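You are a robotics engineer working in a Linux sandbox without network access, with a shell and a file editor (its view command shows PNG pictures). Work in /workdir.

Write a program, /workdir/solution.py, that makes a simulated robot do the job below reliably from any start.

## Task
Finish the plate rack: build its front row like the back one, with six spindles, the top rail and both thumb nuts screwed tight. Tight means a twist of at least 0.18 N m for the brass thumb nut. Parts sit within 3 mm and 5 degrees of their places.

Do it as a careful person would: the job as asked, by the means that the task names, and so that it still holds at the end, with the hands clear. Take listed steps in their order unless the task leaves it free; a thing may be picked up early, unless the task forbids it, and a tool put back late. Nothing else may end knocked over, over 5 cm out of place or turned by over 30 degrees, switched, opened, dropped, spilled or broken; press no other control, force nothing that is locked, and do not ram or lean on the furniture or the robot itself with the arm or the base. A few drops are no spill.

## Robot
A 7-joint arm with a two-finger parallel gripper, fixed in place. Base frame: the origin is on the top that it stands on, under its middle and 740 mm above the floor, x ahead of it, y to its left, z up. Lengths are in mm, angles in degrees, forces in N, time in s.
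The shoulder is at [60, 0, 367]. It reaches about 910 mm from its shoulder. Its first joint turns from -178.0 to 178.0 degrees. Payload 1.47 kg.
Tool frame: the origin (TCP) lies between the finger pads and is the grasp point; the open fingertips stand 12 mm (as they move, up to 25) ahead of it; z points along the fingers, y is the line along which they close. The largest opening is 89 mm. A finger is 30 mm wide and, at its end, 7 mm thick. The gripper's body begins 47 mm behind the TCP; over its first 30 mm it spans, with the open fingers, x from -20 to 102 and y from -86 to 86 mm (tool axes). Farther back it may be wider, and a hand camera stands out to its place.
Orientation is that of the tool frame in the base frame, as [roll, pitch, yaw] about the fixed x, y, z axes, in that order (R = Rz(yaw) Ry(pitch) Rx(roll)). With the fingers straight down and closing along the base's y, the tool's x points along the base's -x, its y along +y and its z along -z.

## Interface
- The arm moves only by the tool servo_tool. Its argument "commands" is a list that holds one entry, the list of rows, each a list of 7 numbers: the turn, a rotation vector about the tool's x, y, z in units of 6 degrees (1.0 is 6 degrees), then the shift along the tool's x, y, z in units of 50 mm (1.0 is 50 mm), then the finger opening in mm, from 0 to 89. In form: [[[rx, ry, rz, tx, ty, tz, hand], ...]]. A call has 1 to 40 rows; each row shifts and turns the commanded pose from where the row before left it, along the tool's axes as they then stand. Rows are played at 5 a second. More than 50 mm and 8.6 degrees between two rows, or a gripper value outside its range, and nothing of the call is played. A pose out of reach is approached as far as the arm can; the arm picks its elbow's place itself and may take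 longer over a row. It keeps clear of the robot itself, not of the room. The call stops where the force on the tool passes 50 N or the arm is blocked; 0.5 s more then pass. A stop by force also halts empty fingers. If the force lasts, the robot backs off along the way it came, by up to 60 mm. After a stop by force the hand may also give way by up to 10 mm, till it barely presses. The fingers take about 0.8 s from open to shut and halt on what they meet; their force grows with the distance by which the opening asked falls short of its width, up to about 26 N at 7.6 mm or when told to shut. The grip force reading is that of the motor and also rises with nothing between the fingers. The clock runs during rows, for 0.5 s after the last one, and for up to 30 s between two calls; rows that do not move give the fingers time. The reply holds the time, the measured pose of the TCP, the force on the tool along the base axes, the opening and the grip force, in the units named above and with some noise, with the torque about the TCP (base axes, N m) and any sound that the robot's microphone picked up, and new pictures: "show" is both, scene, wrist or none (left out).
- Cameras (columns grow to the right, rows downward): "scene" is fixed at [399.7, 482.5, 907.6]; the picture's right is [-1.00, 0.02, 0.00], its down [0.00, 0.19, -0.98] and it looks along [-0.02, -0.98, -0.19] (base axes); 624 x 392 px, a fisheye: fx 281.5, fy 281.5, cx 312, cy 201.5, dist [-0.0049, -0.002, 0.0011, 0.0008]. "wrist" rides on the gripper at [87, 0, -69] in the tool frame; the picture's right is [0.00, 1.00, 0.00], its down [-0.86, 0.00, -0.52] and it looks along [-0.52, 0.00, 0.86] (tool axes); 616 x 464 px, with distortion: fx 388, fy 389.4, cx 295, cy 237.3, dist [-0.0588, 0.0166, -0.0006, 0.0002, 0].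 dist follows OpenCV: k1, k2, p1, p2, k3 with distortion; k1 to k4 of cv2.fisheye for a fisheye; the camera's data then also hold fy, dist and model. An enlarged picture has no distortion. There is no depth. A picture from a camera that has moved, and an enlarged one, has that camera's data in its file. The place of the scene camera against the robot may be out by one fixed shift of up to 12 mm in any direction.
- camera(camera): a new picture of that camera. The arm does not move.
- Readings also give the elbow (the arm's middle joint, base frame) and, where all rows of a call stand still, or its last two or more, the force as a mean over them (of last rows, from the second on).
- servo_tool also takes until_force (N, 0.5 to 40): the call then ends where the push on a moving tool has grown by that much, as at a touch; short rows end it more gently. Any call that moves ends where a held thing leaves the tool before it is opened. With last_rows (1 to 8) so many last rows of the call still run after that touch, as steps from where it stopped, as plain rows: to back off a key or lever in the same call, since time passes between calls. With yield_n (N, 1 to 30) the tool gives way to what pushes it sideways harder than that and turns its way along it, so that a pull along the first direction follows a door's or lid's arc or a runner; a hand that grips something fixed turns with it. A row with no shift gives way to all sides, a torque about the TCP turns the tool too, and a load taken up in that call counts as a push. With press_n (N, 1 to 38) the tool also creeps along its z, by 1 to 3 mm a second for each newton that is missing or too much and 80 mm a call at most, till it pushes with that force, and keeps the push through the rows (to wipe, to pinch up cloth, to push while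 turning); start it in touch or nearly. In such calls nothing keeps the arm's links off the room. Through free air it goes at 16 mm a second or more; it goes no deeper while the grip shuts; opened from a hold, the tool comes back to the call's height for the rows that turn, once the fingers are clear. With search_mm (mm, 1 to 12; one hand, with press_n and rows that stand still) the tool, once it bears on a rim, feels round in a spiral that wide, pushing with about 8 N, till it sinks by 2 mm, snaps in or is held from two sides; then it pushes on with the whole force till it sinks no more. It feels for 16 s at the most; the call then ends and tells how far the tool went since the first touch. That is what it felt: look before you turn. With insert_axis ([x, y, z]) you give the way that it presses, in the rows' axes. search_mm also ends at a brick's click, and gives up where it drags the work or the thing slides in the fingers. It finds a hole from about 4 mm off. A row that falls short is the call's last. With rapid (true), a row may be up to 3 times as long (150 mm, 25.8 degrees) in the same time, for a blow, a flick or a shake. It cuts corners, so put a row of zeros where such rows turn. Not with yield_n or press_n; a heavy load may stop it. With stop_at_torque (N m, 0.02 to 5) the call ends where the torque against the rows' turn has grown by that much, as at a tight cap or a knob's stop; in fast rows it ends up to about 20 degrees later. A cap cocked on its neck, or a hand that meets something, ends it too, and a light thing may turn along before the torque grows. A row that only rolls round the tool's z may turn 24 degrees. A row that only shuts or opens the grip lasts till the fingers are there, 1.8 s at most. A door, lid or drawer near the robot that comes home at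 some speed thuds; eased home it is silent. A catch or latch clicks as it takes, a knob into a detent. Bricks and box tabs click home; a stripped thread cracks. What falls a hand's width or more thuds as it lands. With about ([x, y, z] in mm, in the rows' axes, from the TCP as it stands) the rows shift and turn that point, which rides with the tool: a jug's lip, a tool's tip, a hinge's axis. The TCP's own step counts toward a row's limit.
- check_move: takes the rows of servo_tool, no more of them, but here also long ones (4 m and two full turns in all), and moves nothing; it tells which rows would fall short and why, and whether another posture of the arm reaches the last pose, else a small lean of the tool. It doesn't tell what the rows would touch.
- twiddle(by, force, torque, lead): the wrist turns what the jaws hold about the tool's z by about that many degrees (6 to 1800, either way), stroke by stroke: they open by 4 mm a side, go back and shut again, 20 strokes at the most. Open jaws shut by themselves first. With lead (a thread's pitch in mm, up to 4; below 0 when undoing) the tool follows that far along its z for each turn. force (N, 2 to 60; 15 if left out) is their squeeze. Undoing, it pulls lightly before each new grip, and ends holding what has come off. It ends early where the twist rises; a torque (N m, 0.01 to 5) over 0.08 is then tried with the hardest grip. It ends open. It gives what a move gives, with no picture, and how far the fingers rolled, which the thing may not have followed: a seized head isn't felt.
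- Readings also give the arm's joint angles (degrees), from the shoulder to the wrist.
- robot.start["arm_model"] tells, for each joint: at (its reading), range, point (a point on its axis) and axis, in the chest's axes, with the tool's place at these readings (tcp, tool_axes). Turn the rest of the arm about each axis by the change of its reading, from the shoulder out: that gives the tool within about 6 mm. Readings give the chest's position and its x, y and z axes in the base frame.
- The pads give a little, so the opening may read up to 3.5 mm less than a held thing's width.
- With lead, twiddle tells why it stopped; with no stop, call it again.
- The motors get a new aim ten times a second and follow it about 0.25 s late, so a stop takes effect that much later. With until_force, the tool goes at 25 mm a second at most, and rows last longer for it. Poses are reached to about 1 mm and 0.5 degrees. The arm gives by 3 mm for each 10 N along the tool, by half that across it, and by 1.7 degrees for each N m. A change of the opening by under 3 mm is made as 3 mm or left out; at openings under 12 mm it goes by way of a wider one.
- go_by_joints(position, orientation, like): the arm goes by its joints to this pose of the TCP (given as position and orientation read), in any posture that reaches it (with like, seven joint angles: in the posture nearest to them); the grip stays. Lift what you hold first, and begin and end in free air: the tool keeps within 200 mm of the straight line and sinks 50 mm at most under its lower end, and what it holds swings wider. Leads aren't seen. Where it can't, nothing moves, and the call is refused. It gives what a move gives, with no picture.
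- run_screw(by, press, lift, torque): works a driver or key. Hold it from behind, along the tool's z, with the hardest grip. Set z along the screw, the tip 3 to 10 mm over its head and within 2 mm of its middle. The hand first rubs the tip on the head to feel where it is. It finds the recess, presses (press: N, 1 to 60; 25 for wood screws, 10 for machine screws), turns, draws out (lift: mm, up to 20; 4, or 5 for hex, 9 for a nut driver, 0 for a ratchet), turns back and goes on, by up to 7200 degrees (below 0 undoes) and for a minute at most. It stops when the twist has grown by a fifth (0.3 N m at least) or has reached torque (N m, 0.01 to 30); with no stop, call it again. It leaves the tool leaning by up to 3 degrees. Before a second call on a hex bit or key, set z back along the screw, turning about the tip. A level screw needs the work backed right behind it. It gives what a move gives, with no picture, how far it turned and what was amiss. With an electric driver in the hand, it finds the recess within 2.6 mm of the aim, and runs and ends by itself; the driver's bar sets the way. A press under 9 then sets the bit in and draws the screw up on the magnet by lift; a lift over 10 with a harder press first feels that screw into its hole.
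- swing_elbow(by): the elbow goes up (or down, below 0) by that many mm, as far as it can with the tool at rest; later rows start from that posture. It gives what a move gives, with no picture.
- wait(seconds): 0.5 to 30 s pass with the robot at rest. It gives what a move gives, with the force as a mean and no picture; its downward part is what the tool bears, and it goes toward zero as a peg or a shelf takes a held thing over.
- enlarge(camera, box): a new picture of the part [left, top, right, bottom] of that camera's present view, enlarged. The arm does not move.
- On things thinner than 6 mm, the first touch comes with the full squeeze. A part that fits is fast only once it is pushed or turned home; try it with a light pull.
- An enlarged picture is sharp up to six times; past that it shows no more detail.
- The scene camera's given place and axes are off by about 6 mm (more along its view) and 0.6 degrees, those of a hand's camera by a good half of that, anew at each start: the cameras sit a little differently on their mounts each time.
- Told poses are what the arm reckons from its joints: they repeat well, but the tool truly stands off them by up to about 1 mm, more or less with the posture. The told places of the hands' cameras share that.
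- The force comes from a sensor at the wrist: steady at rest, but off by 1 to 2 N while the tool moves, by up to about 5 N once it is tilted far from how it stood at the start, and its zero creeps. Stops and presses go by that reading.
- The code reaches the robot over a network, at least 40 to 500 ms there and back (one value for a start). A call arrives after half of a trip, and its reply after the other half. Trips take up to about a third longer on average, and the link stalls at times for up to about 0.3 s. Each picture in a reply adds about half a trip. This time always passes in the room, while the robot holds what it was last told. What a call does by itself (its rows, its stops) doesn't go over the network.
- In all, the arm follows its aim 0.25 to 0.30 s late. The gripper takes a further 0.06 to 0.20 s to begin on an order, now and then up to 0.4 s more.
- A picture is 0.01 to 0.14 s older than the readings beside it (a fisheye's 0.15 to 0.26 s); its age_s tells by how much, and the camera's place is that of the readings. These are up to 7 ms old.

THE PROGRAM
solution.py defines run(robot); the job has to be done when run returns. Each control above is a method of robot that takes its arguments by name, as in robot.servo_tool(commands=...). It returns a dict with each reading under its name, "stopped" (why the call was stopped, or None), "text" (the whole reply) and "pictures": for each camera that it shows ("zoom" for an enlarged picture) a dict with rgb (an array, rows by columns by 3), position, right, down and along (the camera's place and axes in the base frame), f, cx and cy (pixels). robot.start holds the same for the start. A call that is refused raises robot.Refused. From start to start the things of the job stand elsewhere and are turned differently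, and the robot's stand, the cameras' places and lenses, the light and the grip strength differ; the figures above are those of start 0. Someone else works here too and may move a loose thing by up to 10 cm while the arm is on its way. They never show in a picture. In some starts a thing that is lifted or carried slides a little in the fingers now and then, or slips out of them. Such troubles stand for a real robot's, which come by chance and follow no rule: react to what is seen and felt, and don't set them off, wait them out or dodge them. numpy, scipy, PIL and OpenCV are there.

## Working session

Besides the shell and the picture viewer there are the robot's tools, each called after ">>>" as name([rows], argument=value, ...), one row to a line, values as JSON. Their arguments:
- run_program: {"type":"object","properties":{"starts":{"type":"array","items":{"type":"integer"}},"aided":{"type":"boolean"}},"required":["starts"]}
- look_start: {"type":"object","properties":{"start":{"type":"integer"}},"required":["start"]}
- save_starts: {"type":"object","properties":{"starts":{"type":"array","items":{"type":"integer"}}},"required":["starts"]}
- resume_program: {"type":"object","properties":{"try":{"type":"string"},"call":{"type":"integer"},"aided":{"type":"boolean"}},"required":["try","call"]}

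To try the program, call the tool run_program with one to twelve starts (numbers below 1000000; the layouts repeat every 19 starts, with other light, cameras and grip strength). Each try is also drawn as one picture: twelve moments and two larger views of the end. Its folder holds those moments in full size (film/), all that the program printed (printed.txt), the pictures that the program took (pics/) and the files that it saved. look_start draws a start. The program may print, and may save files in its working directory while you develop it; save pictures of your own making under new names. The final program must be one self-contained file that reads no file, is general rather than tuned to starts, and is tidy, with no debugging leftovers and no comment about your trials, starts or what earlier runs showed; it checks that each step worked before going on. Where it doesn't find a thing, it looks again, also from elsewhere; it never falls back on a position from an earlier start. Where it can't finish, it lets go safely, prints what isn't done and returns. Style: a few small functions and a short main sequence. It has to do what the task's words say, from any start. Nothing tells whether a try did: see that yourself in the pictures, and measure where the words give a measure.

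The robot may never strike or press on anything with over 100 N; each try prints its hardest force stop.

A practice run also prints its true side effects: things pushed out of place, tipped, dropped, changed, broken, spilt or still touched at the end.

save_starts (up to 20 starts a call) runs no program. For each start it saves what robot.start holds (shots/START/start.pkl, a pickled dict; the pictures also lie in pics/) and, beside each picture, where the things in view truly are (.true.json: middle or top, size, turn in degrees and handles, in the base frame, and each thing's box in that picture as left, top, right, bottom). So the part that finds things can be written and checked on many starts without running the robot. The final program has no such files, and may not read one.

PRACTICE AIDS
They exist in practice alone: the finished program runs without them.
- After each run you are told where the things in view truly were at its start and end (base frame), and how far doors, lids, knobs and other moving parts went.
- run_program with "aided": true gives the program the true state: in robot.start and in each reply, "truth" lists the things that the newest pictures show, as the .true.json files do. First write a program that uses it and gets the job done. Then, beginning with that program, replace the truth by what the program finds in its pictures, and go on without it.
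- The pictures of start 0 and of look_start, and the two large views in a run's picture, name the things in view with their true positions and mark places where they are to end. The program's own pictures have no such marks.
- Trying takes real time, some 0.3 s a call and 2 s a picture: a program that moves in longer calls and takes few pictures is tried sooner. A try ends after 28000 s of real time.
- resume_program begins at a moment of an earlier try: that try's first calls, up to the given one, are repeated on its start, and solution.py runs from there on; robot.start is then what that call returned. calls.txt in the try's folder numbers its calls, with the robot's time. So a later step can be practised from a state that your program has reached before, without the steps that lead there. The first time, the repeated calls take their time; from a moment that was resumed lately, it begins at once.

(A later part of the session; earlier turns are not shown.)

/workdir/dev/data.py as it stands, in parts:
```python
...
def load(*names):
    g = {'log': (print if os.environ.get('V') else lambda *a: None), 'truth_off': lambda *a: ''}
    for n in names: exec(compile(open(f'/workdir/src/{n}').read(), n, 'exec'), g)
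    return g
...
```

```bash
cd /workdir && cat src/g_handling.py src/h_recovery.py src/i_job.py
```

```text
# ---------------------------------------------------------------- taking and placing

SHIFTS = [pose(p) for p in grid(*[np.arange(-9, 10, 1.5)] * 2).reshape(-1, 3)]
PROBES = [(0, 0), (0, 0), (1.2, 0), (-1.2, 0), (0, 0), (0, 1), (0, -1), (2.4, 0), (-2.4, 0), (0, 0), (4, 0), (-4, 0)]


def rise(arm, kit):
    arm.move(*way_up(arm, kit))


def between_pads(held, kind):
    """The pose that a part takes as the pads centre it and square it up."""
    pinched = np.array([0, 0, kind.size[2] - 9])
    squared = pose(apply(held, pinched) * (1, 0, 1), np.degrees(np.cross(held[:3, 1], (0, np.sign(held[1, 1]), 0))))
    return squared @ pose(-held[:3, 3]) @ held @ pose(-pinched)


def close_on(arm, kit, kind, part, grasp, extra=0.0):
    """Comes straight down to a grasp, or up to extra beyond it until the fingertips touch, and grips."""
    arm.place(raised(grasp, min(kind.hover - 15, arm.aim[2, 3] - grasp[2, 3])))
    if arm.feel_down(arm.tool[2, 3] - grasp[2, 3] + extra, 5 if extra else 8, 2 if extra else 5):
        log('touched', arm.tool[2, 3] - grasp[2, 3])
        if arm.tool[2, 3] > grasp[2, 3] + 3:
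            kit.blocked.append(grasp)
            raise Trouble(f"the hand did not get down to the {kind.name}")
        arm.move(raised(arm.aim, 0.5))
    arm.grip(0)
    if abs(arm.reading["opening"] - kind.size[1]) > 3.5:
        raise Trouble(f"the fingers missed the {kind.name}")
    arm.load, arm.origin, arm.slid = kind, part, False
    arm.held = between_pads(inverse(arm.tool) @ part, kind)


def hover_over(arm, kit, kind, part, goal):
    """Brings the open hand over a part; returns the grasp that it then stands over."""
    grasp = choose_grasp(arm, kit, kind, part, goal)
    if grasp is None:
        raise Trouble(f"the {kind.name} is out of reach")
    arm.move(overhead(kit, raised(grasp, kind.hover)))
    arm.level_elbow()
    arm.move(raised(grasp, kind.hover))
    return grasp


def take(arm, kit, kind, part, goal):
    """Measures a loose part from close by and grips it."""
    kit.forget(part)
    kit.suspect = part
    grasp = hover_over(arm, kit, kind, part, goal)
    part = part @ upright((0, 0, 0), angle_about(part[:3, 2], part[:3, 1], -grasp[:3, 1]))
    seen, support = refit([arm.look()], kind.outline, part, part @ SHIFTS, (2, 2, 0.02, 0.2, 0.05, 1))
    log('hover', kind.name, round(support, 2), (inverse(part) @ seen)[:3, 3])
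    if support < 0.4:
        raise Trouble(f"the {kind.name} is not where it was")
    close_on(arm, kit, kind, seen, seen @ inverse(part) @ grasp)


def see_gap(arm):
    return arm.zoom(apply(arm.tool, (3, 0, 0)), 75)


def see_length(arm):
    return arm.zoom(apply(arm.tool, UP * 115), 180)


def watch_spindle(arm):
    """A view of the finger gap; the held spindle is measured anew if it seems to have slid."""
    gap, before = see_gap(arm), arm.part
    changed = np.corrcoef(top_pattern(gap, before), arm.pattern)[0, 1] < 0.55
    slid = follow_top(gap, before) if changed else before
    if slid is not before:
        views = [gap, see_length(arm)]
        fits = [fit_outline(views, Spindle.outline, T, IN_HAND, 1.2) for T in (before, slid)]
        fits += [follow_tip(views, slid)]
        best = np.argmax([share + bonus for (_, share), bonus in zip(fits, (0.07, 0.05, 0))])
        log('SLID', best, (inverse(before) @ slid)[:3, 3], np.round([f[1] * 100 for f in fits]), (inverse(before) @ fits[best][0])[:3, 3], truth_off(Spindle, fits[best][0]))
        if best:
            arm.held, arm.slid = inverse(arm.tool) @ fits[best][0], True
    arm.pattern = top_pattern(gap, arm.part)
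    return gap


def feel_spindle(arm, kit):
    """Touches the base with the held spindle to learn how far it stands out, and looks for both its ends."""
    surface = kit.rack[2, 3] + BASE_TOP
    if arm.feel_down(arm.tool[2, 3] - surface - SPINDLE_LENGTH + 26, 4, 1.3):
        log('felt', round(surface - arm.part[2, 3], 1))
        arm.held = inverse(arm.tool) @ raised(arm.part, surface - arm.part[2, 3])
    arm.lift(surface + 14)
    views, moves = [see_gap(arm), see_length(arm)], slides(np.arange(-16, 16, 0.4), [0], [0])
    guess = arm.part @ moves[np.argmax(top_support(views[0], arm.part, moves))]
    fits = [fit_outline(views, Spindle.outline, arm.part, IN_HAND, 1.2)]
    fits += [follow_tip(views, T) for T in (guess, arm.part)]
    seen = max(fits, key=lambda fit: fit[1])[0]
    log('felt spindle', np.round([f[1] * 100 for f in fits]), (inverse(arm.part) @ guess)[0, 3].round(1), (inverse(arm.part) @ seen)[:3, 3], truth_off(Spindle, seen))
    arm.held, arm.pattern, arm.slid = inverse(arm.tool) @ seen, top_pattern(views[0], seen), False


def measure_spindle(arm, kit, doubtful):
    """Measures the held spindle; by touch as well if it has slid, is in doubt or is not seen clearly."""
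    gap = watch_spindle(arm)
    views = [gap, arm.zoom(arm.part[:3, 3], 70)]
    seen, share = fit_outline(views, Spindle.outline, arm.part, IN_HAND, 2.0)
    log('held spindle', round(share, 2), end_support(views[1], seen[None], 0), (inverse(arm.part) @ seen)[:3, 3], truth_off(Spindle, seen))
    if doubtful or arm.slid or share < 0.5 or end_support(views[1], seen[None], 0) < 0.12:
        return feel_spindle(arm, kit)
    arm.held, arm.pattern = inverse(arm.tool) @ seen, top_pattern(gap, seen)


def measure_held(arm, kit, doubtful):
    """Measures the part in the fingers. Its height there is taken as known unless it has slid."""
    kind, guess = arm.load, arm.part
    if kind is Spindle:
        return measure_spindle(arm, kit, doubtful)
    views = [arm.zoom(apply(guess, UP * 10), 75) if kind is Nut else arm.look()]
    seen, share = refit(views, kind.outline, guess, arm.tool @ kind.slides @ arm.held, IN_HAND)
    if distance(seen, guess) < 3:
        seen, share = fit_outline(views, kind.outline, guess, np.multiply(IN_HAND, (1, 1, 0.02, 1, 1, 1)))
    log('held', kind.name, round(share, 2), (inverse(guess) @ seen)[:3, 3], turn_of(inverse(guess) @ seen), truth_off(kind, seen))
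    if share > 0.45:
        arm.held = inverse(arm.tool) @ seen


def measure_socket(arm, goal):
    """The goal, moved to where the camera shows its hole or stud."""
    if arm.load is Rail:
        return goal
    view = arm.zoom(apply(goal, UP * arm.load.sink), 50)
    seen, share = refit([view], arm.load.socket, goal, goal @ SHIFTS, (3, 3, 0.01, 0.01, 0.01, 0.01))
    log('socket', round(share, 2), (inverse(goal) @ seen)[:3, 3])
    return seen if share > 0.6 else goal


def lower_into(arm, goal, sink):
    """Lowers the held part straight onto its goal; tells whether it went all the way."""
    arm.place(arm.bringing(raised(goal, sink + 4)), arm.held[:3, 3])
    short = sink + 4
    for force in arm.load.pushes:
        met = arm.feel_down(short + 1 + force, force, 1.3)
        short = arm.part[2, 3] - goal[2, 3]
        log('lowered', arm.load.name, met, round(short, 1), arm.reading['ft_force'])
        if not 3 < short < sink - force / 3:
            break
    return met and abs(short) < 3.5


def confirm(arm, kind, goal):
    """Backs off from a part that it has let go, and checks that it sits in its place."""
    arm.move(*[within_reach(raised(arm.aim, share * kind.hover)) for share in (0.5, 1)])
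    top = UP * kind.size[2]
    view = arm.look() if kind is Rail else arm.zoom(apply(goal, top), 60)
    seen, share = refit([view], kind.outline, goal, goal @ SHIFTS, (2, 2, 0.3, 0.2, 0.2, 1))
    log('confirm', kind.name, round(share, 2), apply(seen, top) - apply(goal, top), truth_off(kind, seen))
    if share < 0.35 or np.linalg.norm(apply(seen, top) - apply(goal, top)) > 3.5:
        raise Trouble(f"the {kind.name} does not sit in its place")
    return seen


def seat(arm, kit, goal):
    """Brings the held part into its place from a pose nearby, feeling round it if it meets a rim."""
    kind = arm.load
    for attempt, probe in enumerate(PROBES):
        before = arm.held
        measure_held(arm, kit, attempt % 3 == 1)
        if distance(before, arm.held) < 5:
            goal = measure_socket(arm, goal)
            if lower_into(arm, goal @ pose((*probe, 0)), kind.sink):
                arm.release()
                return confirm(arm, kind, goal)
        waiting = stand_off(kit, kind, goal)
        arm.lift(waiting[2, 3])
        arm.move(arm.bringing(waiting), step=12)
    raise Trouble(f"the {kind.name} does not go into its place")


def carry_spindle(arm, kit, place):
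    """Carries a spindle to its hole, watching it on the way; returns its goal there."""
    arm.pattern = top_pattern(see_gap(arm), arm.part)
    for _ in range(8):
        goal = choose_put(arm, kit, place)
        waiting = stand_off(kit, Spindle, goal)
        arm.lift(waiting[2, 3])
        way, held = arm.path(spindle_route(arm, kit, arm.bringing(waiting)), 12), arm.held
        while way:
            watch_spindle(arm)
            if distance(held, arm.held) > 5:
                break
            count = 1 + sum(distance(T @ held, arm.aim @ held) < 35 for T in way[:12])
            arm.move(*way[:count], step=15)
            way = way[count:]
        else:
            return goal
    raise Trouble("the spindle keeps sliding")


# ---------------------------------------------------------------- getting a lost part back

def ring(arm, kit, point, size=None):
    """Views of a point from up to four sides: whole pictures, or enlarged ones that are size mm wide."""
    arm.opening, views = 89, []
    for side in ((0, 15), (-90, -25), (0, -25), (90, -25)):
        tool = overhead(kit, viewpoint(arm, point, 340 if size else 400, *side))
        if arm.can_reach([tool]):
            arm.move(tool)
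            arm.level_elbow()
            views.append(arm.zoom(point, size) if size else arm.look())
    return views


def search(arm, kit, kind):
    """Looks for a part that is not accounted for: where it was last, all over the kit, and wider on each retry."""
    passed, fits = [middle_of(kind, T) for T in kit.known(kind)], [(None, 0.0)]
    places = grid((-220, 220, 0), (-50, -230, 110)).reshape(-1, 3) * (1 + 0.15 * max(kit.retries - 1, 0))
    for place in [kit.suspect] + [kit.board @ pose(place) for place in places]:
        frame = upright((*place[:2, 3], kit.rack[2, 3]), 0)
        views = ring(arm, kit, apply(frame, UP * 40))
        guesses = spot_fallen(views, frame, kind, kit.boxes()) if len(views) > 1 else []
        log('search', kind.name, apply(inverse(kit.rack), frame[:3, 3]).round(), len(views), [apply(inverse(kit.rack), g[:3, 3]).round().tolist() for g in guesses[:4]])
        for _ in range(2):
            guesses = [T for T in guesses if all(distance(T, other) > 20 for other in passed)]
            views = ring(arm, kit, guesses[0][:3, 3], max(kind.size) + 70) if guesses else []
            if len(views) > 1:
                part, score = fit_fallen(views, kind, guesses[0], kit.boxes())
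                passed.append(guesses[0])
                fits += [(part, score)] * (not is_inside(middle_of(kind, part)[:3, 3], 2, kit.boxes()))
                if fits[-1][1] > 0.43:
                    return part
    part, score = max(fits, key=lambda fit: fit[1])
    if score < 0.33:
        raise Trouble(f"the {kind.name} was not found")
    return part


def set_down(arm, kit, rest):
    """Carries the held part over the kit to a resting place, feels it in and lets go."""
    kind, kit.suspect = arm.load, rest
    arm.move(*transfer(kit, kind, arm.aim, arm.bringing(rest)), step=20)
    seated = any(lower_into(arm, rest @ pose((*probe, 0)), HOLDER_TOP) for probe in PROBES[1:])
    arm.release()
    rise(arm, kit)
    if seated and elevation(rest[:3, 2]) > 89:
        kit.loose.append((kind, rest))


def set_right(arm, kit, kind, part):
    """Picks a fallen part up and sets it down more upright."""
    arm.grip(kind.size[1] + {Rail: 4, Nut: 8, Spindle: 11}[kind])
    frame, grasp, rest = choose_regrasp(arm, kit, kind, part)
    arm.move(*column(kit, grasp)[::-1], raised(grasp, 25))
    close_on(arm, kit, kind, frame, grasp, 1.5)
    set_down(arm, kit, rest)


def recover(arm, kit, kind, goal):
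    """Finds a missing part and, if need be, regrasps it until it can be taken to its goal."""
    for _ in range(7):
        kit.fallen = [entry for entry in kit.fallen if entry[0] is not kind]
        part = kit.suspect = search(arm, kit, kind)
        stands = elevation(part[:3, 2]) > (55 if kind is Rail else 84)
        if stands and choose_grasp(arm, kit, kind, part, goal) is not None:
            return part
        try:
            set_right(arm, kit, kind, part)
        except Trouble:
            kit.fallen.append((kind, part))
            raise
        if not kit.lacks(kind):
            return kit.parts(kind)[-1]
    raise Trouble(f"the {kind.name} does not stay upright")


def let_go(arm, kit):
    """Frees the hand after a trouble: what it holds goes back to where it came from."""
    if arm.opening == 0:
        kit.suspect = arm.tool
    try:
        if arm.load:
            set_down(arm, kit, arm.origin)
    except Trouble as trouble:
        print(f"While putting a part back, {trouble}.")
    if arm.opening == 0:
        arm.release()
    rise(arm, kit)


# ---------------------------------------------------------------- the job

def next_part(arm, kit, kind, goal, near):
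    """The part to take next: a missing one if there is any, else the loose one nearest to a pose."""
    if kit.lacks(kind) and (kit.retries < 2 or not kit.parts(kind)):
        return recover(arm, kit, kind, goal)
    return min(kit.parts(kind), key=lambda T: distance(T, near))


def fit_spindle(arm, kit, x):
    """Sets a spindle into a hole, unless an earlier attempt has left one standing in it."""
    place = pose((x, FRONT, HOLE_FLOOR))
    goal, mouth = kit.rack @ place, apply(kit.rack, (x, FRONT, BASE_TOP - 0.5))
    views = ring(arm, kit, apply(goal, UP * 90), 240) if kit.retries else []
    filled = views and not is_empty(views, mouth, 6)
    if not filled or find_standing(views, goal) is None:
        log('HOLE', 'filled' if filled else 'free')
        near = kit.rack @ pose((np.sign(x) * 500, -10, 0))
        part = recover(arm, kit, Spindle, goal) if filled else next_part(arm, kit, Spindle, goal, near)
        take(arm, kit, Spindle, part, goal)
        seat(arm, kit, carry_spindle(arm, kit, goal))
    kit.fitted.append((Spindle, place))


def right_spindles(arm, kit):
    """Checks that the new spindles stand upright enough for the rail, and rights one that does not."""
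    recheck_rack(arm, kit)
    views = ring(arm, kit, apply(kit.rack, (0, FRONT, 100)))
    for goal in (kit.rack @ pose((x, FRONT, HOLE_FLOOR)) for x in ROW):
        spindle = find_standing(views, goal)
        if spindle is not None and elevation(spindle[:3, 2]) < 89.1:
            grasp = hover_over(arm, kit, Spindle, goal, goal)
            close_on(arm, kit, Spindle, spindle, spindle @ inverse(goal) @ grasp)
            arm.move(grasp)
            arm.release()
            raise Trouble("a spindle leaned in its hole")


def put_on_top(arm, kit, kind, place):
    """Takes the rail or a nut up and over the rack and seats it."""
    recheck_rack(arm, kit)
    goal = kit.rack @ place
    take(arm, kit, kind, next_part(arm, kit, kind, goal, goal), goal)
    goal = choose_put(arm, kit, goal)
    arm.lift(arm.part[2, 3] + kind.hover)
    arm.move(overhead(kit, arm.aim), arm.bringing(stand_off(kit, kind, goal)), step=25)
    seen = seat(arm, kit, goal)
    kit.fitted.append((kind, pose(apply(inverse(kit.rack), seen[:3, 3]))))


def screw_down(arm, kit):
    """Screws the nut that was put on last down until it is tight, and then gives it a firm last twist."""
    nut, travel = kit.rack @ kit.fitted[-1][1], STUD_TIP - NUT_LEAD_IN - RAIL_TOP
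    tools = turned(pointing_down(apply(nut, UP * (FINGERTIP + 4)), 0), Nut.symmetry)
    tool = tools[np.argmin(awkwardness(raised(tools, 4), kit, Nut.opening) + (posture(tools)[2][2] / 60) ** 2)]
    arm.opening = Nut.opening
    arm.move(raised(tool, 34))
    for _ in range(6):
        arm.place(raised(tool, -min(kit.wound, travel)))
        tight, rolled = arm.screw(1800, TIGHT_TORQUE)
        kit.wound += rolled / 360 * THREAD_PITCH
        if tight:
            break
    else:
        raise Trouble("the thumb nut does not get tight")
    if kit.wound < 0.8 * travel:
        raise Trouble("the thumb nut jams before it is down")
    arm.place(raised(tool, -travel))
    arm.screw(240, FINAL_TORQUE)
    kit.wound = 0.0


def persist(arm, kit, step, *details):
    """Does a step; after a trouble it frees the hand, finds the rack again and tries anew."""
    for kit.retries in range(ATTEMPTS):
        try:
            if kit.retries:
                let_go(arm, kit)
                recheck_rack(arm, kit)
            return step(arm, kit, *details)
        except (Trouble, ValueError, arm.robot.Refused) as trouble:
            print(f"Trouble: {trouble}.")
            log('TROUBLE', trouble, apply(inverse(kit.rack), arm.tool[:3, 3]).round(), odd_things())
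    let_go(arm, kit)
    raise Trouble(f"{ATTEMPTS} attempts failed")


def run(robot):
    steps = [("finding the parts", take_stock)]
    steps += [(f"spindle {k + 1}", fit_spindle, ROW[k]) for k in (2, 1, 0, 3, 4, 5)]
    steps += [("checking the spindles", right_spindles)]
    steps += [("the top rail", put_on_top, Rail, pose((0, FRONT, RAIL_TOP - RAIL_HEIGHT)))]
    for side, x in (("first", -POST), ("second", POST)):
        steps += [(f"putting on the {side} nut", put_on_top, Nut, pose((x, FRONT, STUD_TIP - NUT_LEAD_IN))),
                  (f"tightening the {side} nut", screw_down)]
    steps += [("the last look at the rack", recheck_rack)]
    arm = Arm(robot)
    try:
        kit = locate_rack(arm)
        while steps:
            persist(arm, kit, *steps[0][1:])
            persist(arm, kit, rise)
            steps.pop(0)
        print("The front row is built and both thumb nuts are tight.")
    except (Trouble, ValueError, robot.Refused) as trouble:
        print(f"Stopped, because {trouble}. Not done: {', '.join(step[0] for step in steps)}.")
```

```bash
cd /workdir && ls runs | grep 057; cat dev/calls.py; cat dev/lg.sh; grep -n -E "recheck|regrasp|TROUBLE|DROP|drop|search|touched|lowered thumb" runs/057_start222/printed.txt | cut -c1-260 | head -80
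```

```text
057_start212
057_start213
057_start214
057_start215
057_start216
057_start217
057_start218
057_start219
057_start220
057_start221
057_start222
057_start223
import pickle,sys
D=pickle.load(open(sys.argv[1]+'/calls.pkl','rb'))
for c in D['calls']:
    if int(sys.argv[2])<=c['n']<=int(sys.argv[3]):
        r=c['r']; print(c['n'],c['name'],c['who'][:3],r.get('time_s'),r.get('position'),r.get('orientation'),r.get('ft_force'),r.get('opening'),(r.get('stopped') or '')[:50],r.get('heard',''),[(t['centre'],t['tilt']) for t in r.get('truth',[]) if t['tilt']])
#!/bin/sh
# usage: lg.sh run [pattern]
for d in /workdir/runs/$1*; do echo "== $d"; grep -E "${2:-SLID|EXC|Trouble|Error|!|HIGH|then|AFTER| at }" $d/log.txt | grep -v "twiddle" | cut -c1-${W:-200} | tail -${N:-14}; done
```

```bash
cd /workdir && ls runs/057_start222 | head; grep -n -E "recheck |regrasp |TROUBLE|DROP|drop|search|touched|lowered thumb|socket|confirm thumb" runs/057_start222/log.txt | cut -c1-240 | tail -70
```

```text
calls.pkl
calls.txt
film
film.png
log.txt
pics
printed.txt
solution.py
70:[352 491s] socket 0.85 [-0.5 -0.   0. ]
71:[355 497s] lowered thumb nut True 4.6 [-0.5, 0.1, -0.5]
72:[356 501s] lowered thumb nut True -0.1 [-0.3, 0.0, 0.8]
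73:[359 504s] confirm thumb nut 0.98 [ 0.1 -0.3  0.1] true-seen [ 1.3 -0.  -0.1] tilt 0
78:[383 691s] recheck marks 6
79:[383 691s] recheck 6 0.03 [ 0.3 -0.4  0. ] [ 0.  0. -0.]
83:[396 716s] DROP thumb nut [148. -61. 245.]
84:[397 718s] TROUBLE the fingers are empty [148. -62. 245.] [('rail', [-1.0, -60.0, 169.0], 0, 0), ('nut', [-147.0, -60.0, 186.0], -120, 0), ('nut', [192.0, -70.0, 8.0], 35, 0)]
85:[405 726s] recheck marks 6
86:[405 726s] recheck 6 0.02 [-0.9 -0.2  0. ] [ 0.  0. -0.]
87:[407 728s] recheck marks 6
88:[407 728s] recheck 6 0.05 [0.6 0.6 0. ] [0. 0. 0.]
89:[419 745s] search thumb nut [148. -62.   0.] 4 [[195.0, -71.0, 9.0], [194.0, -70.0, 17.0], [195.0, -71.0, 2.0], [196.0, -73.0, -5.0]]
95:[454 805s] DROP thumb nut [157. -63. 245.]
96:[455 807s] TROUBLE the fingers are empty [146. -64. 244.] [('rail', [-1.0, -60.0, 169.0], 0, 0), ('nut', [-147.0, -60.0, 186.0], -120, 0), ('nut', [208.0, -95.0, 8.0], 10, 180)]
97:[463 816s] recheck marks 6
98:[463 816s] recheck 6 0.02 [-0.   0.1  0. ] [ 0.  0. -0.]
99:[465 818s] recheck marks 6
100:[465 818s] recheck 6 0.03 [ 0.1 -0.3  0. ] [0. 0. 0.]
101:[480 839s] search thumb nut [146. -64.   0.] 4 [[209.0, -95.0, 9.0], [210.0, -96.0, 2.0], [206.0, -93.0, 17.0], [211.0, -97.0, -5.0]]
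103:[495 868s] regrasp options 25 75
104:[498 868s] regrasp 13.5 5.3 4.5 leans [-30, 40] tip at [10.2  0.   8.1] rest [246.8  72.   39.6] 110 [  30.   69. -153.]
105:[511 914s] lowered thumb nut True 1.4 [-0.4, -1.7, 0.5]
106:[530 939s] search thumb nut [247.  72.   0.] 4 [[241.0, 67.0, 33.0], [146.0, 60.0, 186.0], [241.0, 65.0, 25.0], [148.0, 60.0, 196.0]]
108:[547 970s] regrasp options 1049 549
109:[550 970s] regrasp 12.2 2.6 2.3 leans [0, -50] tip at [-0.8 -0.  21.4] rest [-146.5 -156.4    7.7] 60 [-38.  84. -36.]
110:[566 1026s] lowered thumb nut True 1.1 [-0.6, 0.0, 1.2]
111:[586 1054s] search thumb nut [-146. -156.    0.] 4 [[-149.0, -158.0, 17.0], [-147.0, -159.0, 9.0], [-147.0, -159.0, 2.0], [-149.0, -158.0, 25.0]]
117:[613 1102s] TROUBLE the fingers are empty [ -48. -101.  243.] [('rail', [-1.0, -60.0, 169.0], 0, 0), ('nut', [-147.0, -60.0, 186.0], -120, 0), ('nut', [-126.0, -113.0, 13.0], 109, 74)]
118:[621 1110s] recheck marks 6
119:[621 1110s] recheck 6 0.02 [-0.   0.1 -0. ] [ 0.  0. -0.]
120:[623 1112s] recheck marks 6
121:[623 1112s] recheck 6 0.02 [-0.1  0.  -0. ] [ 0.  0. -0.]
122:[637 1131s] search thumb nut [ -48. -101.    0.] 4 [[-146.0, 61.0, 186.0], [-147.0, -60.0, 196.0], [-147.0, -60.0, 186.0], [-146.0, 58.0, 196.0]]
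125:[669 1189s] regrasp options 33 87
126:[672 1189s] regrasp 16.3 8.7 3.9 leans [-30, 17] tip at [ 0.2 -0.2 -0.5] rest [-245.8 -157.2    6.3] 50 [-27.  25.  65.]
127:[684 1231s] lowered thumb nut True 0.7 [-0.1, 0.3, 1.1]
128:[703 1255s] search thumb nut [-246. -157.    0.] 4 [[-246.0, -157.0, 9.0], [-247.0, -158.0, 17.0], [-246.0, -157.0, 2.0], [-248.0, -157.0, 25.0]]
134:[737 1314s] socket 0.38 [ 3.7 -6.2 -0. ]
135:[740 1320s] lowered thumb nut True 4.1 [-0.2, -1.1, 0.4]
136:[741 1323s] lowered thumb nut True 3.3 [-0.7, -2.4, 1.8]
137:[744 1326s] confirm thumb nut 0.64 [ 7.5 -0.2 -0. ] true-seen [-5.2  0.1 -2.9] tilt 30
138:[744 1326s] TROUBLE the thumb nut does not sit in its place [147. -60. 275.] [('rail', [10.0, -60.0, 169.0], 0, 0), ('nut', [-135.0, -60.0, 186.0], -120, 0), ('nut', [145.0, -58.0, 189.0], 60, 30)]
139:[751 1332s] recheck marks 1
140:[751 1332s] recheck marks 5
141:[751 1332s] recheck 5 0.03 [11.3  0.2 -0. ] [ 0.  0. -0.]
142:[753 1334s] recheck marks 5
143:[753 1334s] recheck 5 0.05 [ 0.3 -0.3  0. ] [0. 0. 0.]
144:[765 1353s] search thumb nut [-258. -158.    0.] 4 [[-147.0, -61.0, 186.0], [-148.0, -58.0, 196.0]]
145:[778 1375s] search thumb nut [-330.  -73.    0.] 4 [[-147.0, 57.0, 186.0], [-147.0, -61.0, 186.0], [-148.0, -60.0, 196.0], [-152.0, 51.0, 196.0]]
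146:[792 1399s] search thumb nut [308. -72.   0.] 4 [[132.0, -58.0, 186.0], [135.0, -57.0, 196.0], [147.0, 60.0, 186.0], [150.0, 59.0, 196.0]]
148:[806 1428s] regrasp options 5004 10501
149:[809 1428s] regrasp 0.7 0.7 0.7 leans [-30, -1] tip at [-0.1 -0.   2.5] rest [-151.4 -150.1   -0. ] 0 [ 1. 32. 20.]
150:[821 1493s] lowered thumb nut True -0.1 [-0.1, 0.1, 1.0]
154:[841 1521s] TROUBLE the fingers are empty [-157. -150.   90.] [('rail', [-1.0, -60.0, 169.0], 0, 0), ('nut', [-147.0, -60.0, 186.0], -120, 0), ('nut', [-152.0, -146.0, 8.0], 42, 0)]
155:[849 1530s] recheck marks 5
156:[849 1530s] recheck 5 0.02 [0.2 0.1 0. ] [ 0.  0. -0.]
157:[851 1532s] recheck marks 5
158:[851 1532s] recheck 5 0.02 [-0.1  0.  -0. ] [ 0.  0. -0.]
159:[863 1549s] search thumb nut [-157. -150.    0.] 4 [[-152.0, -146.0, 17.0], [-152.0, -146.0, 9.0], [-150.0, -146.0, 2.0], [-153.0, -145.0, 25.0]]
165:[895 1603s] socket 0.87 [-0.1 -0.3  0. ]
166:[901 1613s] lowered thumb nut True 10.2 [-0.1, 0.1, 0.8]
168:[905 1616s] socket 0.88 [-0.3  0.2  0. ]
169:[911 1626s] lowered thumb nut True 10.3 [0.2, 0.3, 0.6]
171:[915 1629s] socket 0.86 [0.1 0.1 0. ]
172:[921 1640s] lowered thumb nut True 3.3 [1.4, 0.4, 1.1]
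173:[922 1642s] lowered thumb nut True 3.2 [0.9, 0.4, 0.8]
174:[925 1645s] confirm thumb nut 0.95 [-1.   0.5  0.1] true-seen [ 0.5 -0.3 -0.1] tilt 0
179:[953 1863s] recheck marks 6
180:[953 1863s] recheck 6 0.06 [ 0.7 -0.8  0. ] [ 0.   0.  -0.2]
```

```bash
cd /workdir && python dev/calls.py runs/057_start222 668 745 | cut -c1-230
```

```text
668 enlarge ['zoom', 'ring', 'search'] None None None None None   [([598.0, 172.0, 27.0], 90)]
669 servo_tool ['play', 'play', 'grip'] 1189.3 [620.1, 112.2, 261.0] [-179.8, -5.7, -72.4] [0.0, 0.1, 0.4] 33.1   [([598.0, 172.0, 27.0], 90)]
670 check_move ['can_reach', '<genexpr>', 'passable'] None None None None None   [([598.0, 172.0, 27.0], 90)]
671 check_move ['can_reach', '<genexpr>', 'passable'] None None None None None   [([598.0, 172.0, 27.0], 90)]
672 check_move ['can_reach', '<genexpr>', 'passable'] None None None None None   [([598.0, 172.0, 27.0], 90)]
673 servo_tool ['play', 'play', 'move'] 1200.6 [593.6, 179.5, 73.6] [157.6, 28.0, 46.8] [-0.1, -0.1, 0.4] 33.1   [([598.0, 172.0, 27.0], 90)]
674 servo_tool ['play', 'play', 'move'] 1202.1 [593.5, 179.4, 73.7] [157.6, 28.0, 46.8] [0.1, 0.0, 0.7] 33.1   [([598.0, 172.0, 27.0], 90)]
675 servo_tool ['play', 'play', 'move'] 1203.6 [594.1, 178.4, 73.6] [157.6, 28.0, 46.8] [-0.2, 0.1, 0.4] 33.1   [([598.0, 172.0, 27.0], 90)]
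676 servo_tool ['play', 'play', 'move'] 1205.0 [593.0, 178.2, 73.0] [157.6, 28.0, 46.8] [-0.1, 0.3, 0.5] 33.1   [([598.0, 172.0, 27.0], 90)]
677 servo_tool ['play', 'play', 'move'] 1206.5 [593.9, 178.2, 73.0] [157.6, 28.0, 46.8] [-0.4, -0.1, 0.5] 33.1   [([598.0, 172.0, 27.0], 90)]
678 servo_tool ['play', 'play', 'move'] 1207.9 [592.9, 178.2, 73.3] [157.6, 28.0, 46.8] [-0.1, 0.2, 0.5] 33.1   [([598.0, 172.0, 27.0], 90)]
679 servo_tool ['play', 'play', 'feel_down'] 1211.6 [593.9, 178.9, 48.4] [157.6, 28.1, 46.8] [-0.7, -0.4, 2.9] 33.1   [([598.0, 172.0, 27.0], 90)]
680 servo_tool ['play', 'play', 'grip'] 1213.2 [593.9, 179.1, 47.7] [157.6, 28.0, 46.8] [0.1, 0.4, 1.1] 25.2   [([598.0, 172.0, 27.0], 91)]
681 servo_tool ['play', 'play', 'move'] 1221.9 [639.4, 289.4, 102.0] [-179.7, -16.6, -13.8] [0.1, 0.0, 0.3] 25.2   [([655.0, 286.0, 82.0], 46)]
682 servo_tool ['play', 'play', 'move'] 1223.5 [639.7, 289.3, 73.2] [-179.7, -16.6, -13.8] [0.2, -0.1, 0.1] 25.2   [([655.0, 286.0, 53.0], 46)]
683 servo_tool ['play', 'play', 'move'] 1224.9 [638.8, 289.4, 72.1] [-179.7, -16.7, -13.8] [0.2, -0.1, 0.2] 25.2   [([654.0, 286.0, 52.0], 46)]
684 servo_tool ['play', 'play', 'feel_down'] 1230.6 [638.6, 290.1, 44.8] [-179.7, -16.7, -13.8] [-0.1, 0.3, 1.1] 25.2 stopped in row 25: the force on the tool changed b  [([654.0, 287.0, 25.0], 46)]
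685 servo_tool ['play', 'play', 'grip'] 1232.2 [638.6, 290.1, 44.8] [-179.7, -16.7, -13.8] [0.0, 0.3, 0.4] 39.2   []
686 check_move ['can_reach', '<lambda>', 'way_up'] None None None None None   []
687 check_move ['can_reach', '<lambda>', 'way_up'] None None None None None   []
688 check_move ['can_reach', '<lambda>', 'way_up'] None None None None None   []
689 check_move ['can_reach', '<lambda>', 'way_up'] None None None None None   []
690 servo_tool ['play', 'play', 'move'] 1236.3 [638.5, 289.7, 261.6] [-179.7, -16.7, -13.9] [0.1, 0.2, 0.6] 39.2   []
691 check_move ['can_reach', 'ring', 'search'] None None None None None   []
692 servo_tool ['play', 'play', 'move'] 1239.4 [614.9, 273.9, 350.4] [179.8, -30.3, 26.2] [0.0, 0.2, 0.5] 88.9   []
693 camera ['look', 'ring', 'search'] None None None None None   []
694 check_move ['can_reach', 'ring', 'search'] None None None None None   []
695 servo_tool ['play', 'play', 'move'] 1244.5 [604.9, 368.4, 338.0] [-179.9, -5.8, 115.9] [0.0, 0.3, 0.2] 88.9   []
696 camera ['look', 'ring', 'search'] None None None None None   []
697 check_move ['can_reach', 'ring', 'search'] None None None None None   []
698 servo_tool ['play', 'play', 'move'] 1249.1 [689.5, 310.9, 347.8] [179.8, -13.9, 26.2] [0.2, 0.1, 0.4] 88.9   []
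699 camera ['look', 'ring', 'search'] None None None None None   []
700 check_move ['can_reach', 'ring', 'search'] None None None None None   []
701 servo_tool ['play', 'play', 'move'] 1253.7 [686.2, 207.4, 338.0] [-179.9, -6.0, -63.8] [-0.1, 0.3, 0.2] 88.9   []
702 swing_elbow ['level_elbow', 'ring', 'search'] 1255.0 [686.7, 206.9, 338.0] [180.0, -6.2, -63.8] [-0.1, -0.3, 0.8] 88.9   []
703 camera ['look', 'ring', 'search'] None None None None None   []
704 check_move ['can_reach', 'ring', 'search'] None None None None None   []
705 servo_tool ['play', 'play', 'move'] 1261.2 [579.9, 256.9, 258.9] [179.7, -38.0, 26.3] [-0.1, 0.2, 0.8] 88.9   []
706 enlarge ['zoom', 'ring', 'search'] None None None None None   []
707 check_move ['can_reach', 'ring', 'search'] None None None None None   []
708 servo_tool ['play', 'play', 'move'] 1266.5 [616.2, 344.0, 258.4] [-179.8, -5.9, 116.0] [-0.3, 0.0, 0.2] 88.9   []
709 swing_elbow ['level_elbow', 'ring', 'search'] 1268.0 [616.3, 344.1, 258.3] [-179.8, -5.9, 116.0] [0.1, 0.4, 0.4] 88.9   []
710 enlarge ['zoom', 'ring', 'search'] None None None None None   []
711 check_move ['can_reach', 'ring', 'search'] None None None None None   []
712 servo_tool ['play', 'play', 'move'] 1272.6 [673.5, 302.4, 259.6] [179.8, -13.9, 26.2] [-0.1, 0.2, 0.5] 88.9   []
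713 enlarge ['zoom', 'ring', 'search'] None None None None None   []
714 check_move ['can_reach', 'ring', 'search'] None None None None None   []
715 servo_tool ['play', 'play', 'move'] 1277.3 [674.9, 229.9, 259.1] [179.8, -6.2, -63.8] [-0.3, 0.2, 0.6] 88.9   []
716 swing_elbow ['level_elbow', 'ring', 'search'] 1278.7 [674.9, 230.6, 259.3] [179.9, -6.2, -63.7] [0.0, 0.1, 0.6] 88.9   []
717 enlarge ['zoom', 'ring', 'search'] None None None None None   []
718 servo_tool ['play', 'play', 'grip'] 1284.7 [675.0, 230.3, 258.8] [179.8, -6.2, -63.7] [0.2, 0.1, 0.5] 42.1   []
719 check_move ['can_reach', '<genexpr>', 'passable'] None None None None None   []
720 check_move ['can_reach', '<genexpr>', 'passable'] None None None None None   []
721 servo_tool ['play', 'play', 'grip'] 1286.7 [675.0, 230.3, 258.8] [179.8, -6.2, -63.7] [0.1, 0.1, 0.3] 42.1   []
722 check_move ['can_reach', '<genexpr>', 'passable'] None None None None None   []
723 check_move ['can_reach', '<genexpr>', 'passable'] None None None None None   []
724 servo_tool ['play', 'play', 'move'] 1290.5 [645.5, 288.3, 259.1] [179.9, -0.1, 0.0] [0.2, 0.2, 0.3] 42.1   []
725 servo_tool ['play', 'play', 'move'] 1292.5 [644.9, 287.4, 102.5] [179.9, -0.1, 0.0] [-0.3, 0.4, 0.3] 42.1   []
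726 camera ['look', 'take', 'put_on_top'] None None None None None   []
727 servo_tool ['play', 'play', 'move'] 1294.6 [646.4, 287.0, 87.3] [179.9, -0.1, 0.0] [-0.1, 0.0, 0.1] 42.1   []
728 servo_tool ['play', 'play', 'move'] 1296.1 [646.8, 289.5, 87.4] [179.9, -0.1, 0.0] [-0.1, 0.3, 0.2] 42.1   []
729 servo_tool ['play', 'play', 'move'] 1297.5 [645.7, 288.4, 87.5] [179.9, -0.1, 0.0] [0.2, 0.3, 0.3] 42.1   []
730 servo_tool ['play', 'play', 'move'] 1299.0 [646.5, 288.1, 87.3] [179.9, -0.1, 0.0] [0.0, 0.3, 0.4] 42.1   []
731 servo_tool ['play', 'play', 'move'] 1300.4 [646.5, 289.3, 87.2] [179.9, -0.1, 0.0] [0.0, 0.1, 0.4] 42.1   []
732 servo_tool ['play', 'play', 'feel_down'] 1303.0 [646.1, 289.3, 42.2] [179.9, 0.0, 0.0] [-0.3, 0.2, 0.1] 42.1   []
733 servo_tool ['play', 'play', 'grip'] 1304.6 [646.1, 289.2, 42.5] [179.9, -0.1, 0.0] [-0.4, -0.3, 1.5] 25.9   []
734 servo_tool ['play', 'play', 'move'] 1306.9 [646.0, 289.4, 102.6] [179.9, -0.1, 0.0] [0.2, 0.1, -0.2] 25.9   []
735 servo_tool ['play', 'play', 'move'] 1313.5 [431.5, -55.0, 254.4] [179.8, -0.1, -28.7] [0.2, 0.4, -0.1] 25.9   []
736 enlarge ['zoom', 'measure_held', 'seat'] None None None None None   []
737 enlarge ['zoom', 'measure_socket', 'seat'] None None None None None   []
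738 servo_tool ['play', 'play', 'move'] 1316.4 [442.5, -61.1, 236.7] [-180.0, -0.5, -28.7] [0.0, -0.1, -0.1] 25.9   []
739 servo_tool ['play', 'play', 'move'] 1317.8 [443.7, -62.3, 235.4] [-180.0, -0.6, -28.7] [-0.1, 0.0, -0.2] 25.9   []
740 servo_tool ['play', 'play', 'feel_down'] 1320.5 [444.2, -63.1, 229.2] [179.9, -0.5, -28.7] [-0.2, -1.1, 0.4] 25.9 stopped in row 9: the force on the tool changed by  []
741 servo_tool ['play', 'play', 'feel_down'] 1322.6 [444.4, -64.0, 228.4] [179.7, -0.7, -28.9] [-0.7, -2.4, 1.8] 25.9 stopped in row 6: the force on the tool changed by  []
742 servo_tool ['play', 'play', 'grip'] 1324.0 [444.3, -62.6, 228.1] [179.7, -0.7, -28.8] [0.1, 0.3, 0.4] 40.0   [([446.0, -63.0, 203.0], 30)]
743 servo_tool ['play', 'play', 'move'] 1325.7 [444.0, -62.8, 288.6] [179.7, -0.7, -28.8] [0.1, 0.3, 0.0] 40.0   [([446.0, -63.0, 203.0], 30)]
744 enlarge ['zoom', 'confirm', 'seat'] None None None None None   [([446.0, -63.0, 203.0], 30)]
745 check_move ['can_reach', '<lambda>', 'way_up'] None None None None None   [([446.0, -63.0, 203.0], 30)]
```

```bash
cd /workdir && cat dev/dbg.py | head -120; cat runs/057_start222/printed.txt | tail -30
```

```text
# ================================================================ development wrapper
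import pickle, traceback
np.set_printoptions(precision=1, suppress=True, linewidth=200)
LOG, CALLS, STATE = [], [], {'truth': [], 'n': 0, 't': 0}
NAMES = {'spindle': 'maple spindle', 'top rail': 'walnut top rail', 'thumb nut': 'brass thumb nut'}


def log(*a):
    LOG.append(f"[{STATE['n']} {STATE['t']:.0f}s] " + ' '.join(str(x) for x in a))


def truth_off(kind, T):
    c = apply(T, (0, 0, kind.size[2] / 2))
    ts = [t for t in STATE['truth'] if t['name'] == NAMES[kind.name]]
    if not ts: return ''
    t = min(ts, key=lambda t: np.linalg.norm(t['centre'] - c))
    return f"true-seen {t['centre'] - c} tilt {t['tilt']}"


def snapshot():
    def plain(v):
        if isinstance(v, type): return '@' + v.__name__
        if isinstance(v, (list, tuple)): return type(v)(plain(x) for x in v)
        if isinstance(v, dict): return {plain(a): plain(b) for a, b in v.items()}
        return v
    return plain(vars(STATE['kit'])) if 'kit' in STATE else None


def restore(robot, blob):
    import base64
    def live(v):
        if isinstance(v, str) and v[:1] == '@': return globals()[v[1:]]
        if isinstance(v, (list, tuple)): return type(v)(live(x) for x in v)
        if isinstance(v, dict): return {live(a): live(b) for a, b in v.items()}
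        return v
    state, correction, mount = pickle.loads(base64.b64decode(blob))
    arm = Arm(robot); arm.correction = correction; arm.mount = mount
    arm.opening = 0 if arm.reading['finger_force'] > 8 else arm.reading['opening']
    kit = Kit(state['rack']); vars(kit).update(live(state))
    return arm, kit


class Spy:
    def __init__(s, robot):
        s.robot, s.start, s.Refused = robot, robot.start, robot.Refused
        if 'wrist' not in s.start.get('pictures', {}):
            s.start = dict(robot.wait(seconds=0.5), pictures=robot.camera(camera='wrist')['pictures'])
        s.note('start', {}, s.start)

    def note(s, name, k, r):
        if r.get('truth'):
            STATE['truth'] = r['truth']
        STATE['t'] = r.get('time_s', STATE['t'])
        import sys
        f, who = sys._getframe(2), []
        while f and f.f_code.co_name != 'run':
            who.append(f.f_code.co_name); f = f.f_back
        CALLS.append(dict(n=STATE['n'], name=name, who=who, args={a: b for a, b in k.items() if a != 'commands'},
                          r={a: b for a, b in r.items() if a != 'pictures'}, kit=snapshot(),
                          pics={c: {a: b for a, b in p.items() if a != 'rgb'} for c, p in r.get('pictures', {}).items()}))
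        odd = {a: str(b)[:150] for a, b in r.items() if a == 'heard' or ('out of reach' in a and name != 'swing_elbow') or 'rolled' in a or 'went since' in a}
        if odd or (r.get('stopped') and ('until_force' not in k or 'left' in r['stopped'])) or name == 'twiddle':
            log('  !', name, who[:3], (r.get('stopped') or '')[:90], odd, r.get('position'), r.get('opening'), r.get('joint angles') if 'reach' in str(odd) else '')

    def __getattr__(s, name):
        def call(**k):
            r = getattr(s.robot, name)(**k)
            STATE['n'] += 1
            s.note(name, k, r)
            return r
        return call


_run, _Arm, _Kit = run, Arm, Kit


class Arm(_Arm):
    def __init__(s, robot):
        super().__init__(robot); STATE['arm'] = s


class Kit(_Kit):
    def __init__(s, rack):
        super().__init__(rack); STATE['kit'] = s


def odd_things():
    R = inverse(STATE['kit'].rack)
    return [(t['name'].split()[-1], apply(R, t['centre']).round().tolist(), round(wrapped(t['yaw'] + heading(R[:3, 0]))), t['tilt']) for t in STATE['truth'] if t['name'] in NAMES.values()
            and (t['tilt'] > 2 or 'spindle' not in t['name'] or min(abs(abs(apply(R, t['centre'])[0]) - 240), abs(apply(R, t['centre'])[1] + 60)) > 8)]


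def run(robot):
    spy = Spy(robot)
    try:
        _run(spy)
    except Exception as e:
        log('EXC', traceback.format_exc()[-500:])
        print(LOG[-1].strip().split('\n')[-1][:150])
    open('log.txt', 'w').write('\n'.join(LOG) + '\n')
    pickle.dump(dict(calls=CALLS, correction=STATE['arm'].correction, mount=STATE['arm'].mount, extra=STATE.get('extra')), open('calls.pkl', 'wb'))
    print('end', STATE['n'], STATE['t'])
Trouble: the fingers are empty.
Trouble: the fingers are empty.
Trouble: the fingers are empty.
Trouble: the thumb nut does not sit in its place.
Trouble: the fingers are empty.
The front row is built and both thumb nuts are tight.
end 958 1867.2
```

```bash
cd /workdir && cat > dev/t78.py <<'E'
import pickle,sys,numpy as np
D=pickle.load(open(sys.argv[1]+'/calls.pkl','rb'))
last={}
for c in D['calls']:
    r=c['r']
    for t in r.get('truth',[]):
        if t['name'] in ('maple spindle','brass thumb nut'): continue
        key=t['name']
        cs=last.setdefault(key,[])
        if not any(np.linalg.norm(np.array(t['centre'])-x)<2.5 for x in cs[-8:]):
            cs.append(np.array(t['centre']))
            if c['n']>int(sys.argv[2]): print(c['n'],c['name'],c['who'][:4],key,t['centre'],t['yaw'])
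E
python dev/t78.py runs/057_start222 380
```

```text
733 servo_tool ['play', 'play', 'grip', 'close_on'] plate rack [581.0, -7.0, 111.0] -134.0
733 servo_tool ['play', 'play', 'grip', 'close_on'] walnut top rail [538.0, 36.0, 183.0] -134.0
733 servo_tool ['play', 'play', 'grip', 'close_on'] plate rack kit board [555.0, 17.0, 19.0] -134.0
```

```bash
cd /workdir && python - <<'E'
import pickle,numpy as np
D=pickle.load(open('runs/057_start222/calls.pkl','rb'))
for c in D['calls']:
    if c['n'] in (717,726,731,732,733,734,735,736,744,751):
        print(c['n'],c['name'],c['r'].get('ft_force'),c['r'].get('ft_torque'),c['r'].get('heard'),c['r'].get('finger_force'))
        for t in c['r'].get('truth',[]):
            if 'spindle' in t['name']: continue
            print('    ',t['name'],t['centre'],t['yaw'],t['tilt'],t.get('size'))
E
```

```text
717 enlarge None None None None
     plate rack [589.0, 2.0, 111.0] -134.0 0 [340.0, 170.0, 194.0]
     walnut top rail [546.0, 44.0, 183.0] -134.0 0 [330.0, 28.0, 18.0]
     brass thumb nut [647.0, 149.0, 200.0] 106.0 0 [25.0, 25.0, 16.0]
     brass thumb nut [646.0, 289.0, 22.0] -48.0 0 [25.0, 25.0, 16.0]
     plate rack kit board [564.0, 26.0, 19.0] -134.0 0 [600.0, 320.0, 38.0]
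     cup hinge [958.0, 152.0, 22.0] -140.0 0 [58.0, 40.0, 36.0]
     cup hinge [1008.0, 205.0, 22.0] -137.0 0 [58.0, 40.0, 36.0]
     cup hinge [992.0, 115.0, 22.0] -133.0 0 [58.0, 40.0, 36.0]
     bored cabinet door [937.0, 477.0, 10.0] -135.0 0 [460.0, 290.0, 19.0]
     cup hinge [1047.0, 171.0, 22.0] -134.0 0 [58.0, 40.0, 36.0]
726 camera None None None None
     plate rack [589.0, 2.0, 111.0] -134.0 0 [340.0, 170.0, 194.0]
     walnut top rail [546.0, 44.0, 183.0] -134.0 0 [330.0, 28.0, 18.0]
     brass thumb nut [647.0, 149.0, 200.0] 106.0 0 [25.0, 25.0, 16.0]
     brass thumb nut [646.0, 289.0, 22.0] -48.0 0 [25.0, 25.0, 16.0]
     plate rack kit board [564.0, 26.0, 19.0] -134.0 0 [600.0, 320.0, 38.0]
     cup hinge [958.0, 152.0, 22.0] -140.0 0 [58.0, 40.0, 36.0]
     bored cabinet door [937.0, 477.0, 10.0] -135.0 0 [460.0, 290.0, 19.0]
     cup hinge [1008.0, 205.0, 22.0] -137.0 0 [58.0, 40.0, 36.0]
     cup hinge [992.0, 115.0, 22.0] -133.0 0 [58.0, 40.0, 36.0]
     cup hinge [1047.0, 171.0, 22.0] -134.0 0 [58.0, 40.0, 36.0]
731 servo_tool [0.0, 0.1, 0.4] [-0.02, -0.04, 0.02] None 0.0
     plate rack [589.0, 2.0, 111.0] -134.0 0 [340.0, 170.0, 194.0]
     walnut top rail [546.0, 44.0, 183.0] -134.0 0 [330.0, 28.0, 18.0]
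     brass thumb nut [647.0, 149.0, 200.0] 106.0 0 [25.0, 25.0, 16.0]
     brass thumb nut [646.0, 289.0, 22.0] -48.0 0 [25.0, 25.0, 16.0]
     plate rack kit board [564.0, 26.0, 19.0] -134.0 0 [600.0, 320.0, 38.0]
     cup hinge [958.0, 152.0, 22.0] -140.0 0 [58.0, 40.0, 36.0]
     bored cabinet door [937.0, 477.0, 10.0] -135.0 0 [460.0, 290.0, 19.0]
     cup hinge [1008.0, 205.0, 22.0] -137.0 0 [58.0, 40.0, 36.0]
     cup hinge [992.0, 115.0, 22.0] -133.0 0 [58.0, 40.0, 36.0]
     cup hinge [1047.0, 171.0, 22.0] -134.0 0 [58.0, 40.0, 36.0]
732 servo_tool [-0.3, 0.2, 0.1] [-0.04, -0.08, 0.02] None 0.0
     plate rack [589.0, 2.0, 111.0] -134.0 0 [340.0, 170.0, 194.0]
     walnut top rail [546.0, 44.0, 183.0] -134.0 0 [330.0, 28.0, 18.0]
     brass thumb nut [647.0, 149.0, 200.0] 106.0 0 [25.0, 25.0, 16.0]
     brass thumb nut [646.0, 289.0, 22.0] -48.0 0 [25.0, 25.0, 16.0]
     plate rack kit board [564.0, 26.0, 19.0] -134.0 0 [600.0, 320.0, 38.0]
     cup hinge [958.0, 152.0, 22.0] -140.0 0 [58.0, 40.0, 36.0]
     bored cabinet door [937.0, 477.0, 10.0] -135.0 0 [460.0, 290.0, 19.0]
     cup hinge [1008.0, 205.0, 22.0] -137.0 0 [58.0, 40.0, 36.0]
     cup hinge [992.0, 115.0, 22.0] -133.0 0 [58.0, 40.0, 36.0]
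     cup hinge [1047.0, 171.0, 22.0] -134.0 0 [58.0, 40.0, 36.0]
733 servo_tool [-0.4, -0.3, 1.5] [-0.05, -0.06, 0.02] None 27.9
     plate rack [581.0, -7.0, 111.0] -134.0 0 [340.0, 170.0, 194.0]
     walnut top rail [538.0, 36.0, 183.0] -134.0 0 [330.0, 28.0, 18.0]
     brass thumb nut [640.0, 141.0, 200.0] 106.0 0 [25.0, 25.0, 16.0]
     brass thumb nut [645.0, 289.0, 22.0] -49.0 0 [25.0, 25.0, 16.0]
     plate rack kit board [555.0, 17.0, 19.0] -134.0 0 [600.0, 320.0, 38.0]
     cup hinge [958.0, 152.0, 22.0] -140.0 0 [58.0, 40.0, 36.0]
     bored cabinet door [937.0, 477.0, 10.0] -135.0 0 [460.0, 290.0, 19.0]
     cup hinge [1008.0, 205.0, 22.0] -137.0 0 [58.0, 40.0, 36.0]
     cup hinge [992.0, 115.0, 22.0] -133.0 0 [58.0, 40.0, 36.0]
     cup hinge [1047.0, 171.0, 22.0] -134.0 0 [58.0, 40.0, 36.0]
734 servo_tool [0.2, 0.1, -0.2] [-0.02, -0.01, 0.02] None 27.5
     plate rack [581.0, -7.0, 111.0] -134.0 0 [340.0, 170.0, 194.0]
     walnut top rail [538.0, 36.0, 183.0] -134.0 0 [330.0, 28.0, 18.0]
     brass thumb nut [640.0, 141.0, 200.0] 106.0 0 [25.0, 25.0, 16.0]
     brass thumb nut [645.0, 290.0, 82.0] -49.0 0 [25.0, 25.0, 16.0]
     plate rack kit board [555.0, 17.0, 19.0] -134.0 0 [600.0, 320.0, 38.0]
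     cup hinge [958.0, 152.0, 22.0] -140.0 0 [58.0, 40.0, 36.0]
     bored cabinet door [937.0, 477.0, 10.0] -135.0 0 [460.0, 290.0, 19.0]
     cup hinge [1008.0, 205.0, 22.0] -137.0 0 [58.0, 40.0, 36.0]
     cup hinge [992.0, 115.0, 22.0] -133.0 0 [58.0, 40.0, 36.0]
     cup hinge [1047.0, 171.0, 22.0] -134.0 0 [58.0, 40.0, 36.0]
735 servo_tool [0.2, 0.4, -0.1] [-0.08, 0.0, 0.02] None 28.4
     plate rack [581.0, -7.0, 111.0] -134.0 0 [340.0, 170.0, 194.0]
     walnut top rail [538.0, 36.0, 183.0] -134.0 0 [330.0, 28.0, 18.0]
     brass thumb nut [640.0, 141.0, 200.0] 106.0 0 [25.0, 25.0, 16.0]
     brass thumb nut [431.0, -55.0, 234.0] -78.0 0 [25.0, 25.0, 16.0]
     plate rack kit board [555.0, 17.0, 19.0] -134.0 0 [600.0, 320.0, 38.0]
736 enlarge None None None None
     plate rack [581.0, -7.0, 111.0] -134.0 0 [340.0, 170.0, 194.0]
     walnut top rail [538.0, 36.0, 183.0] -134.0 0 [330.0, 28.0, 18.0]
     brass thumb nut [640.0, 141.0, 200.0] 106.0 0 [25.0, 25.0, 16.0]
     brass thumb nut [431.0, -54.0, 234.0] -78.0 0 [25.0, 25.0, 16.0]
     plate rack kit board [555.0, 17.0, 19.0] -134.0 0 [600.0, 320.0, 38.0]
744 enlarge None None None None
     plate rack [581.0, -7.0, 111.0] -134.0 0 [340.0, 170.0, 194.0]
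     walnut top rail [538.0, 36.0, 183.0] -134.0 0 [330.0, 28.0, 18.0]
     brass thumb nut [639.0, 141.0, 200.0] 106.0 0 [25.0, 25.0, 16.0]
     brass thumb nut [446.0, -63.0, 203.0] -74.0 30 [25.0, 25.0, 16.0]
     plate rack kit board [555.0, 17.0, 19.0] -134.0 0 [600.0, 320.0, 38.0]
751 camera None None None None
     plate rack [581.0, -7.0, 111.0] -134.0 0 [340.0, 170.0, 194.0]
     walnut top rail [538.0, 36.0, 183.0] -134.0 0 [330.0, 28.0, 18.0]
     brass thumb nut [639.0, 141.0, 200.0] 106.0 0 [25.0, 25.0, 16.0]
     brass thumb nut [446.0, -63.0, 203.0] -74.0 30 [25.0, 25.0, 16.0]
     plate rack kit board [555.0, 17.0, 19.0] -134.0 0 [600.0, 320.0, 38.0]
```

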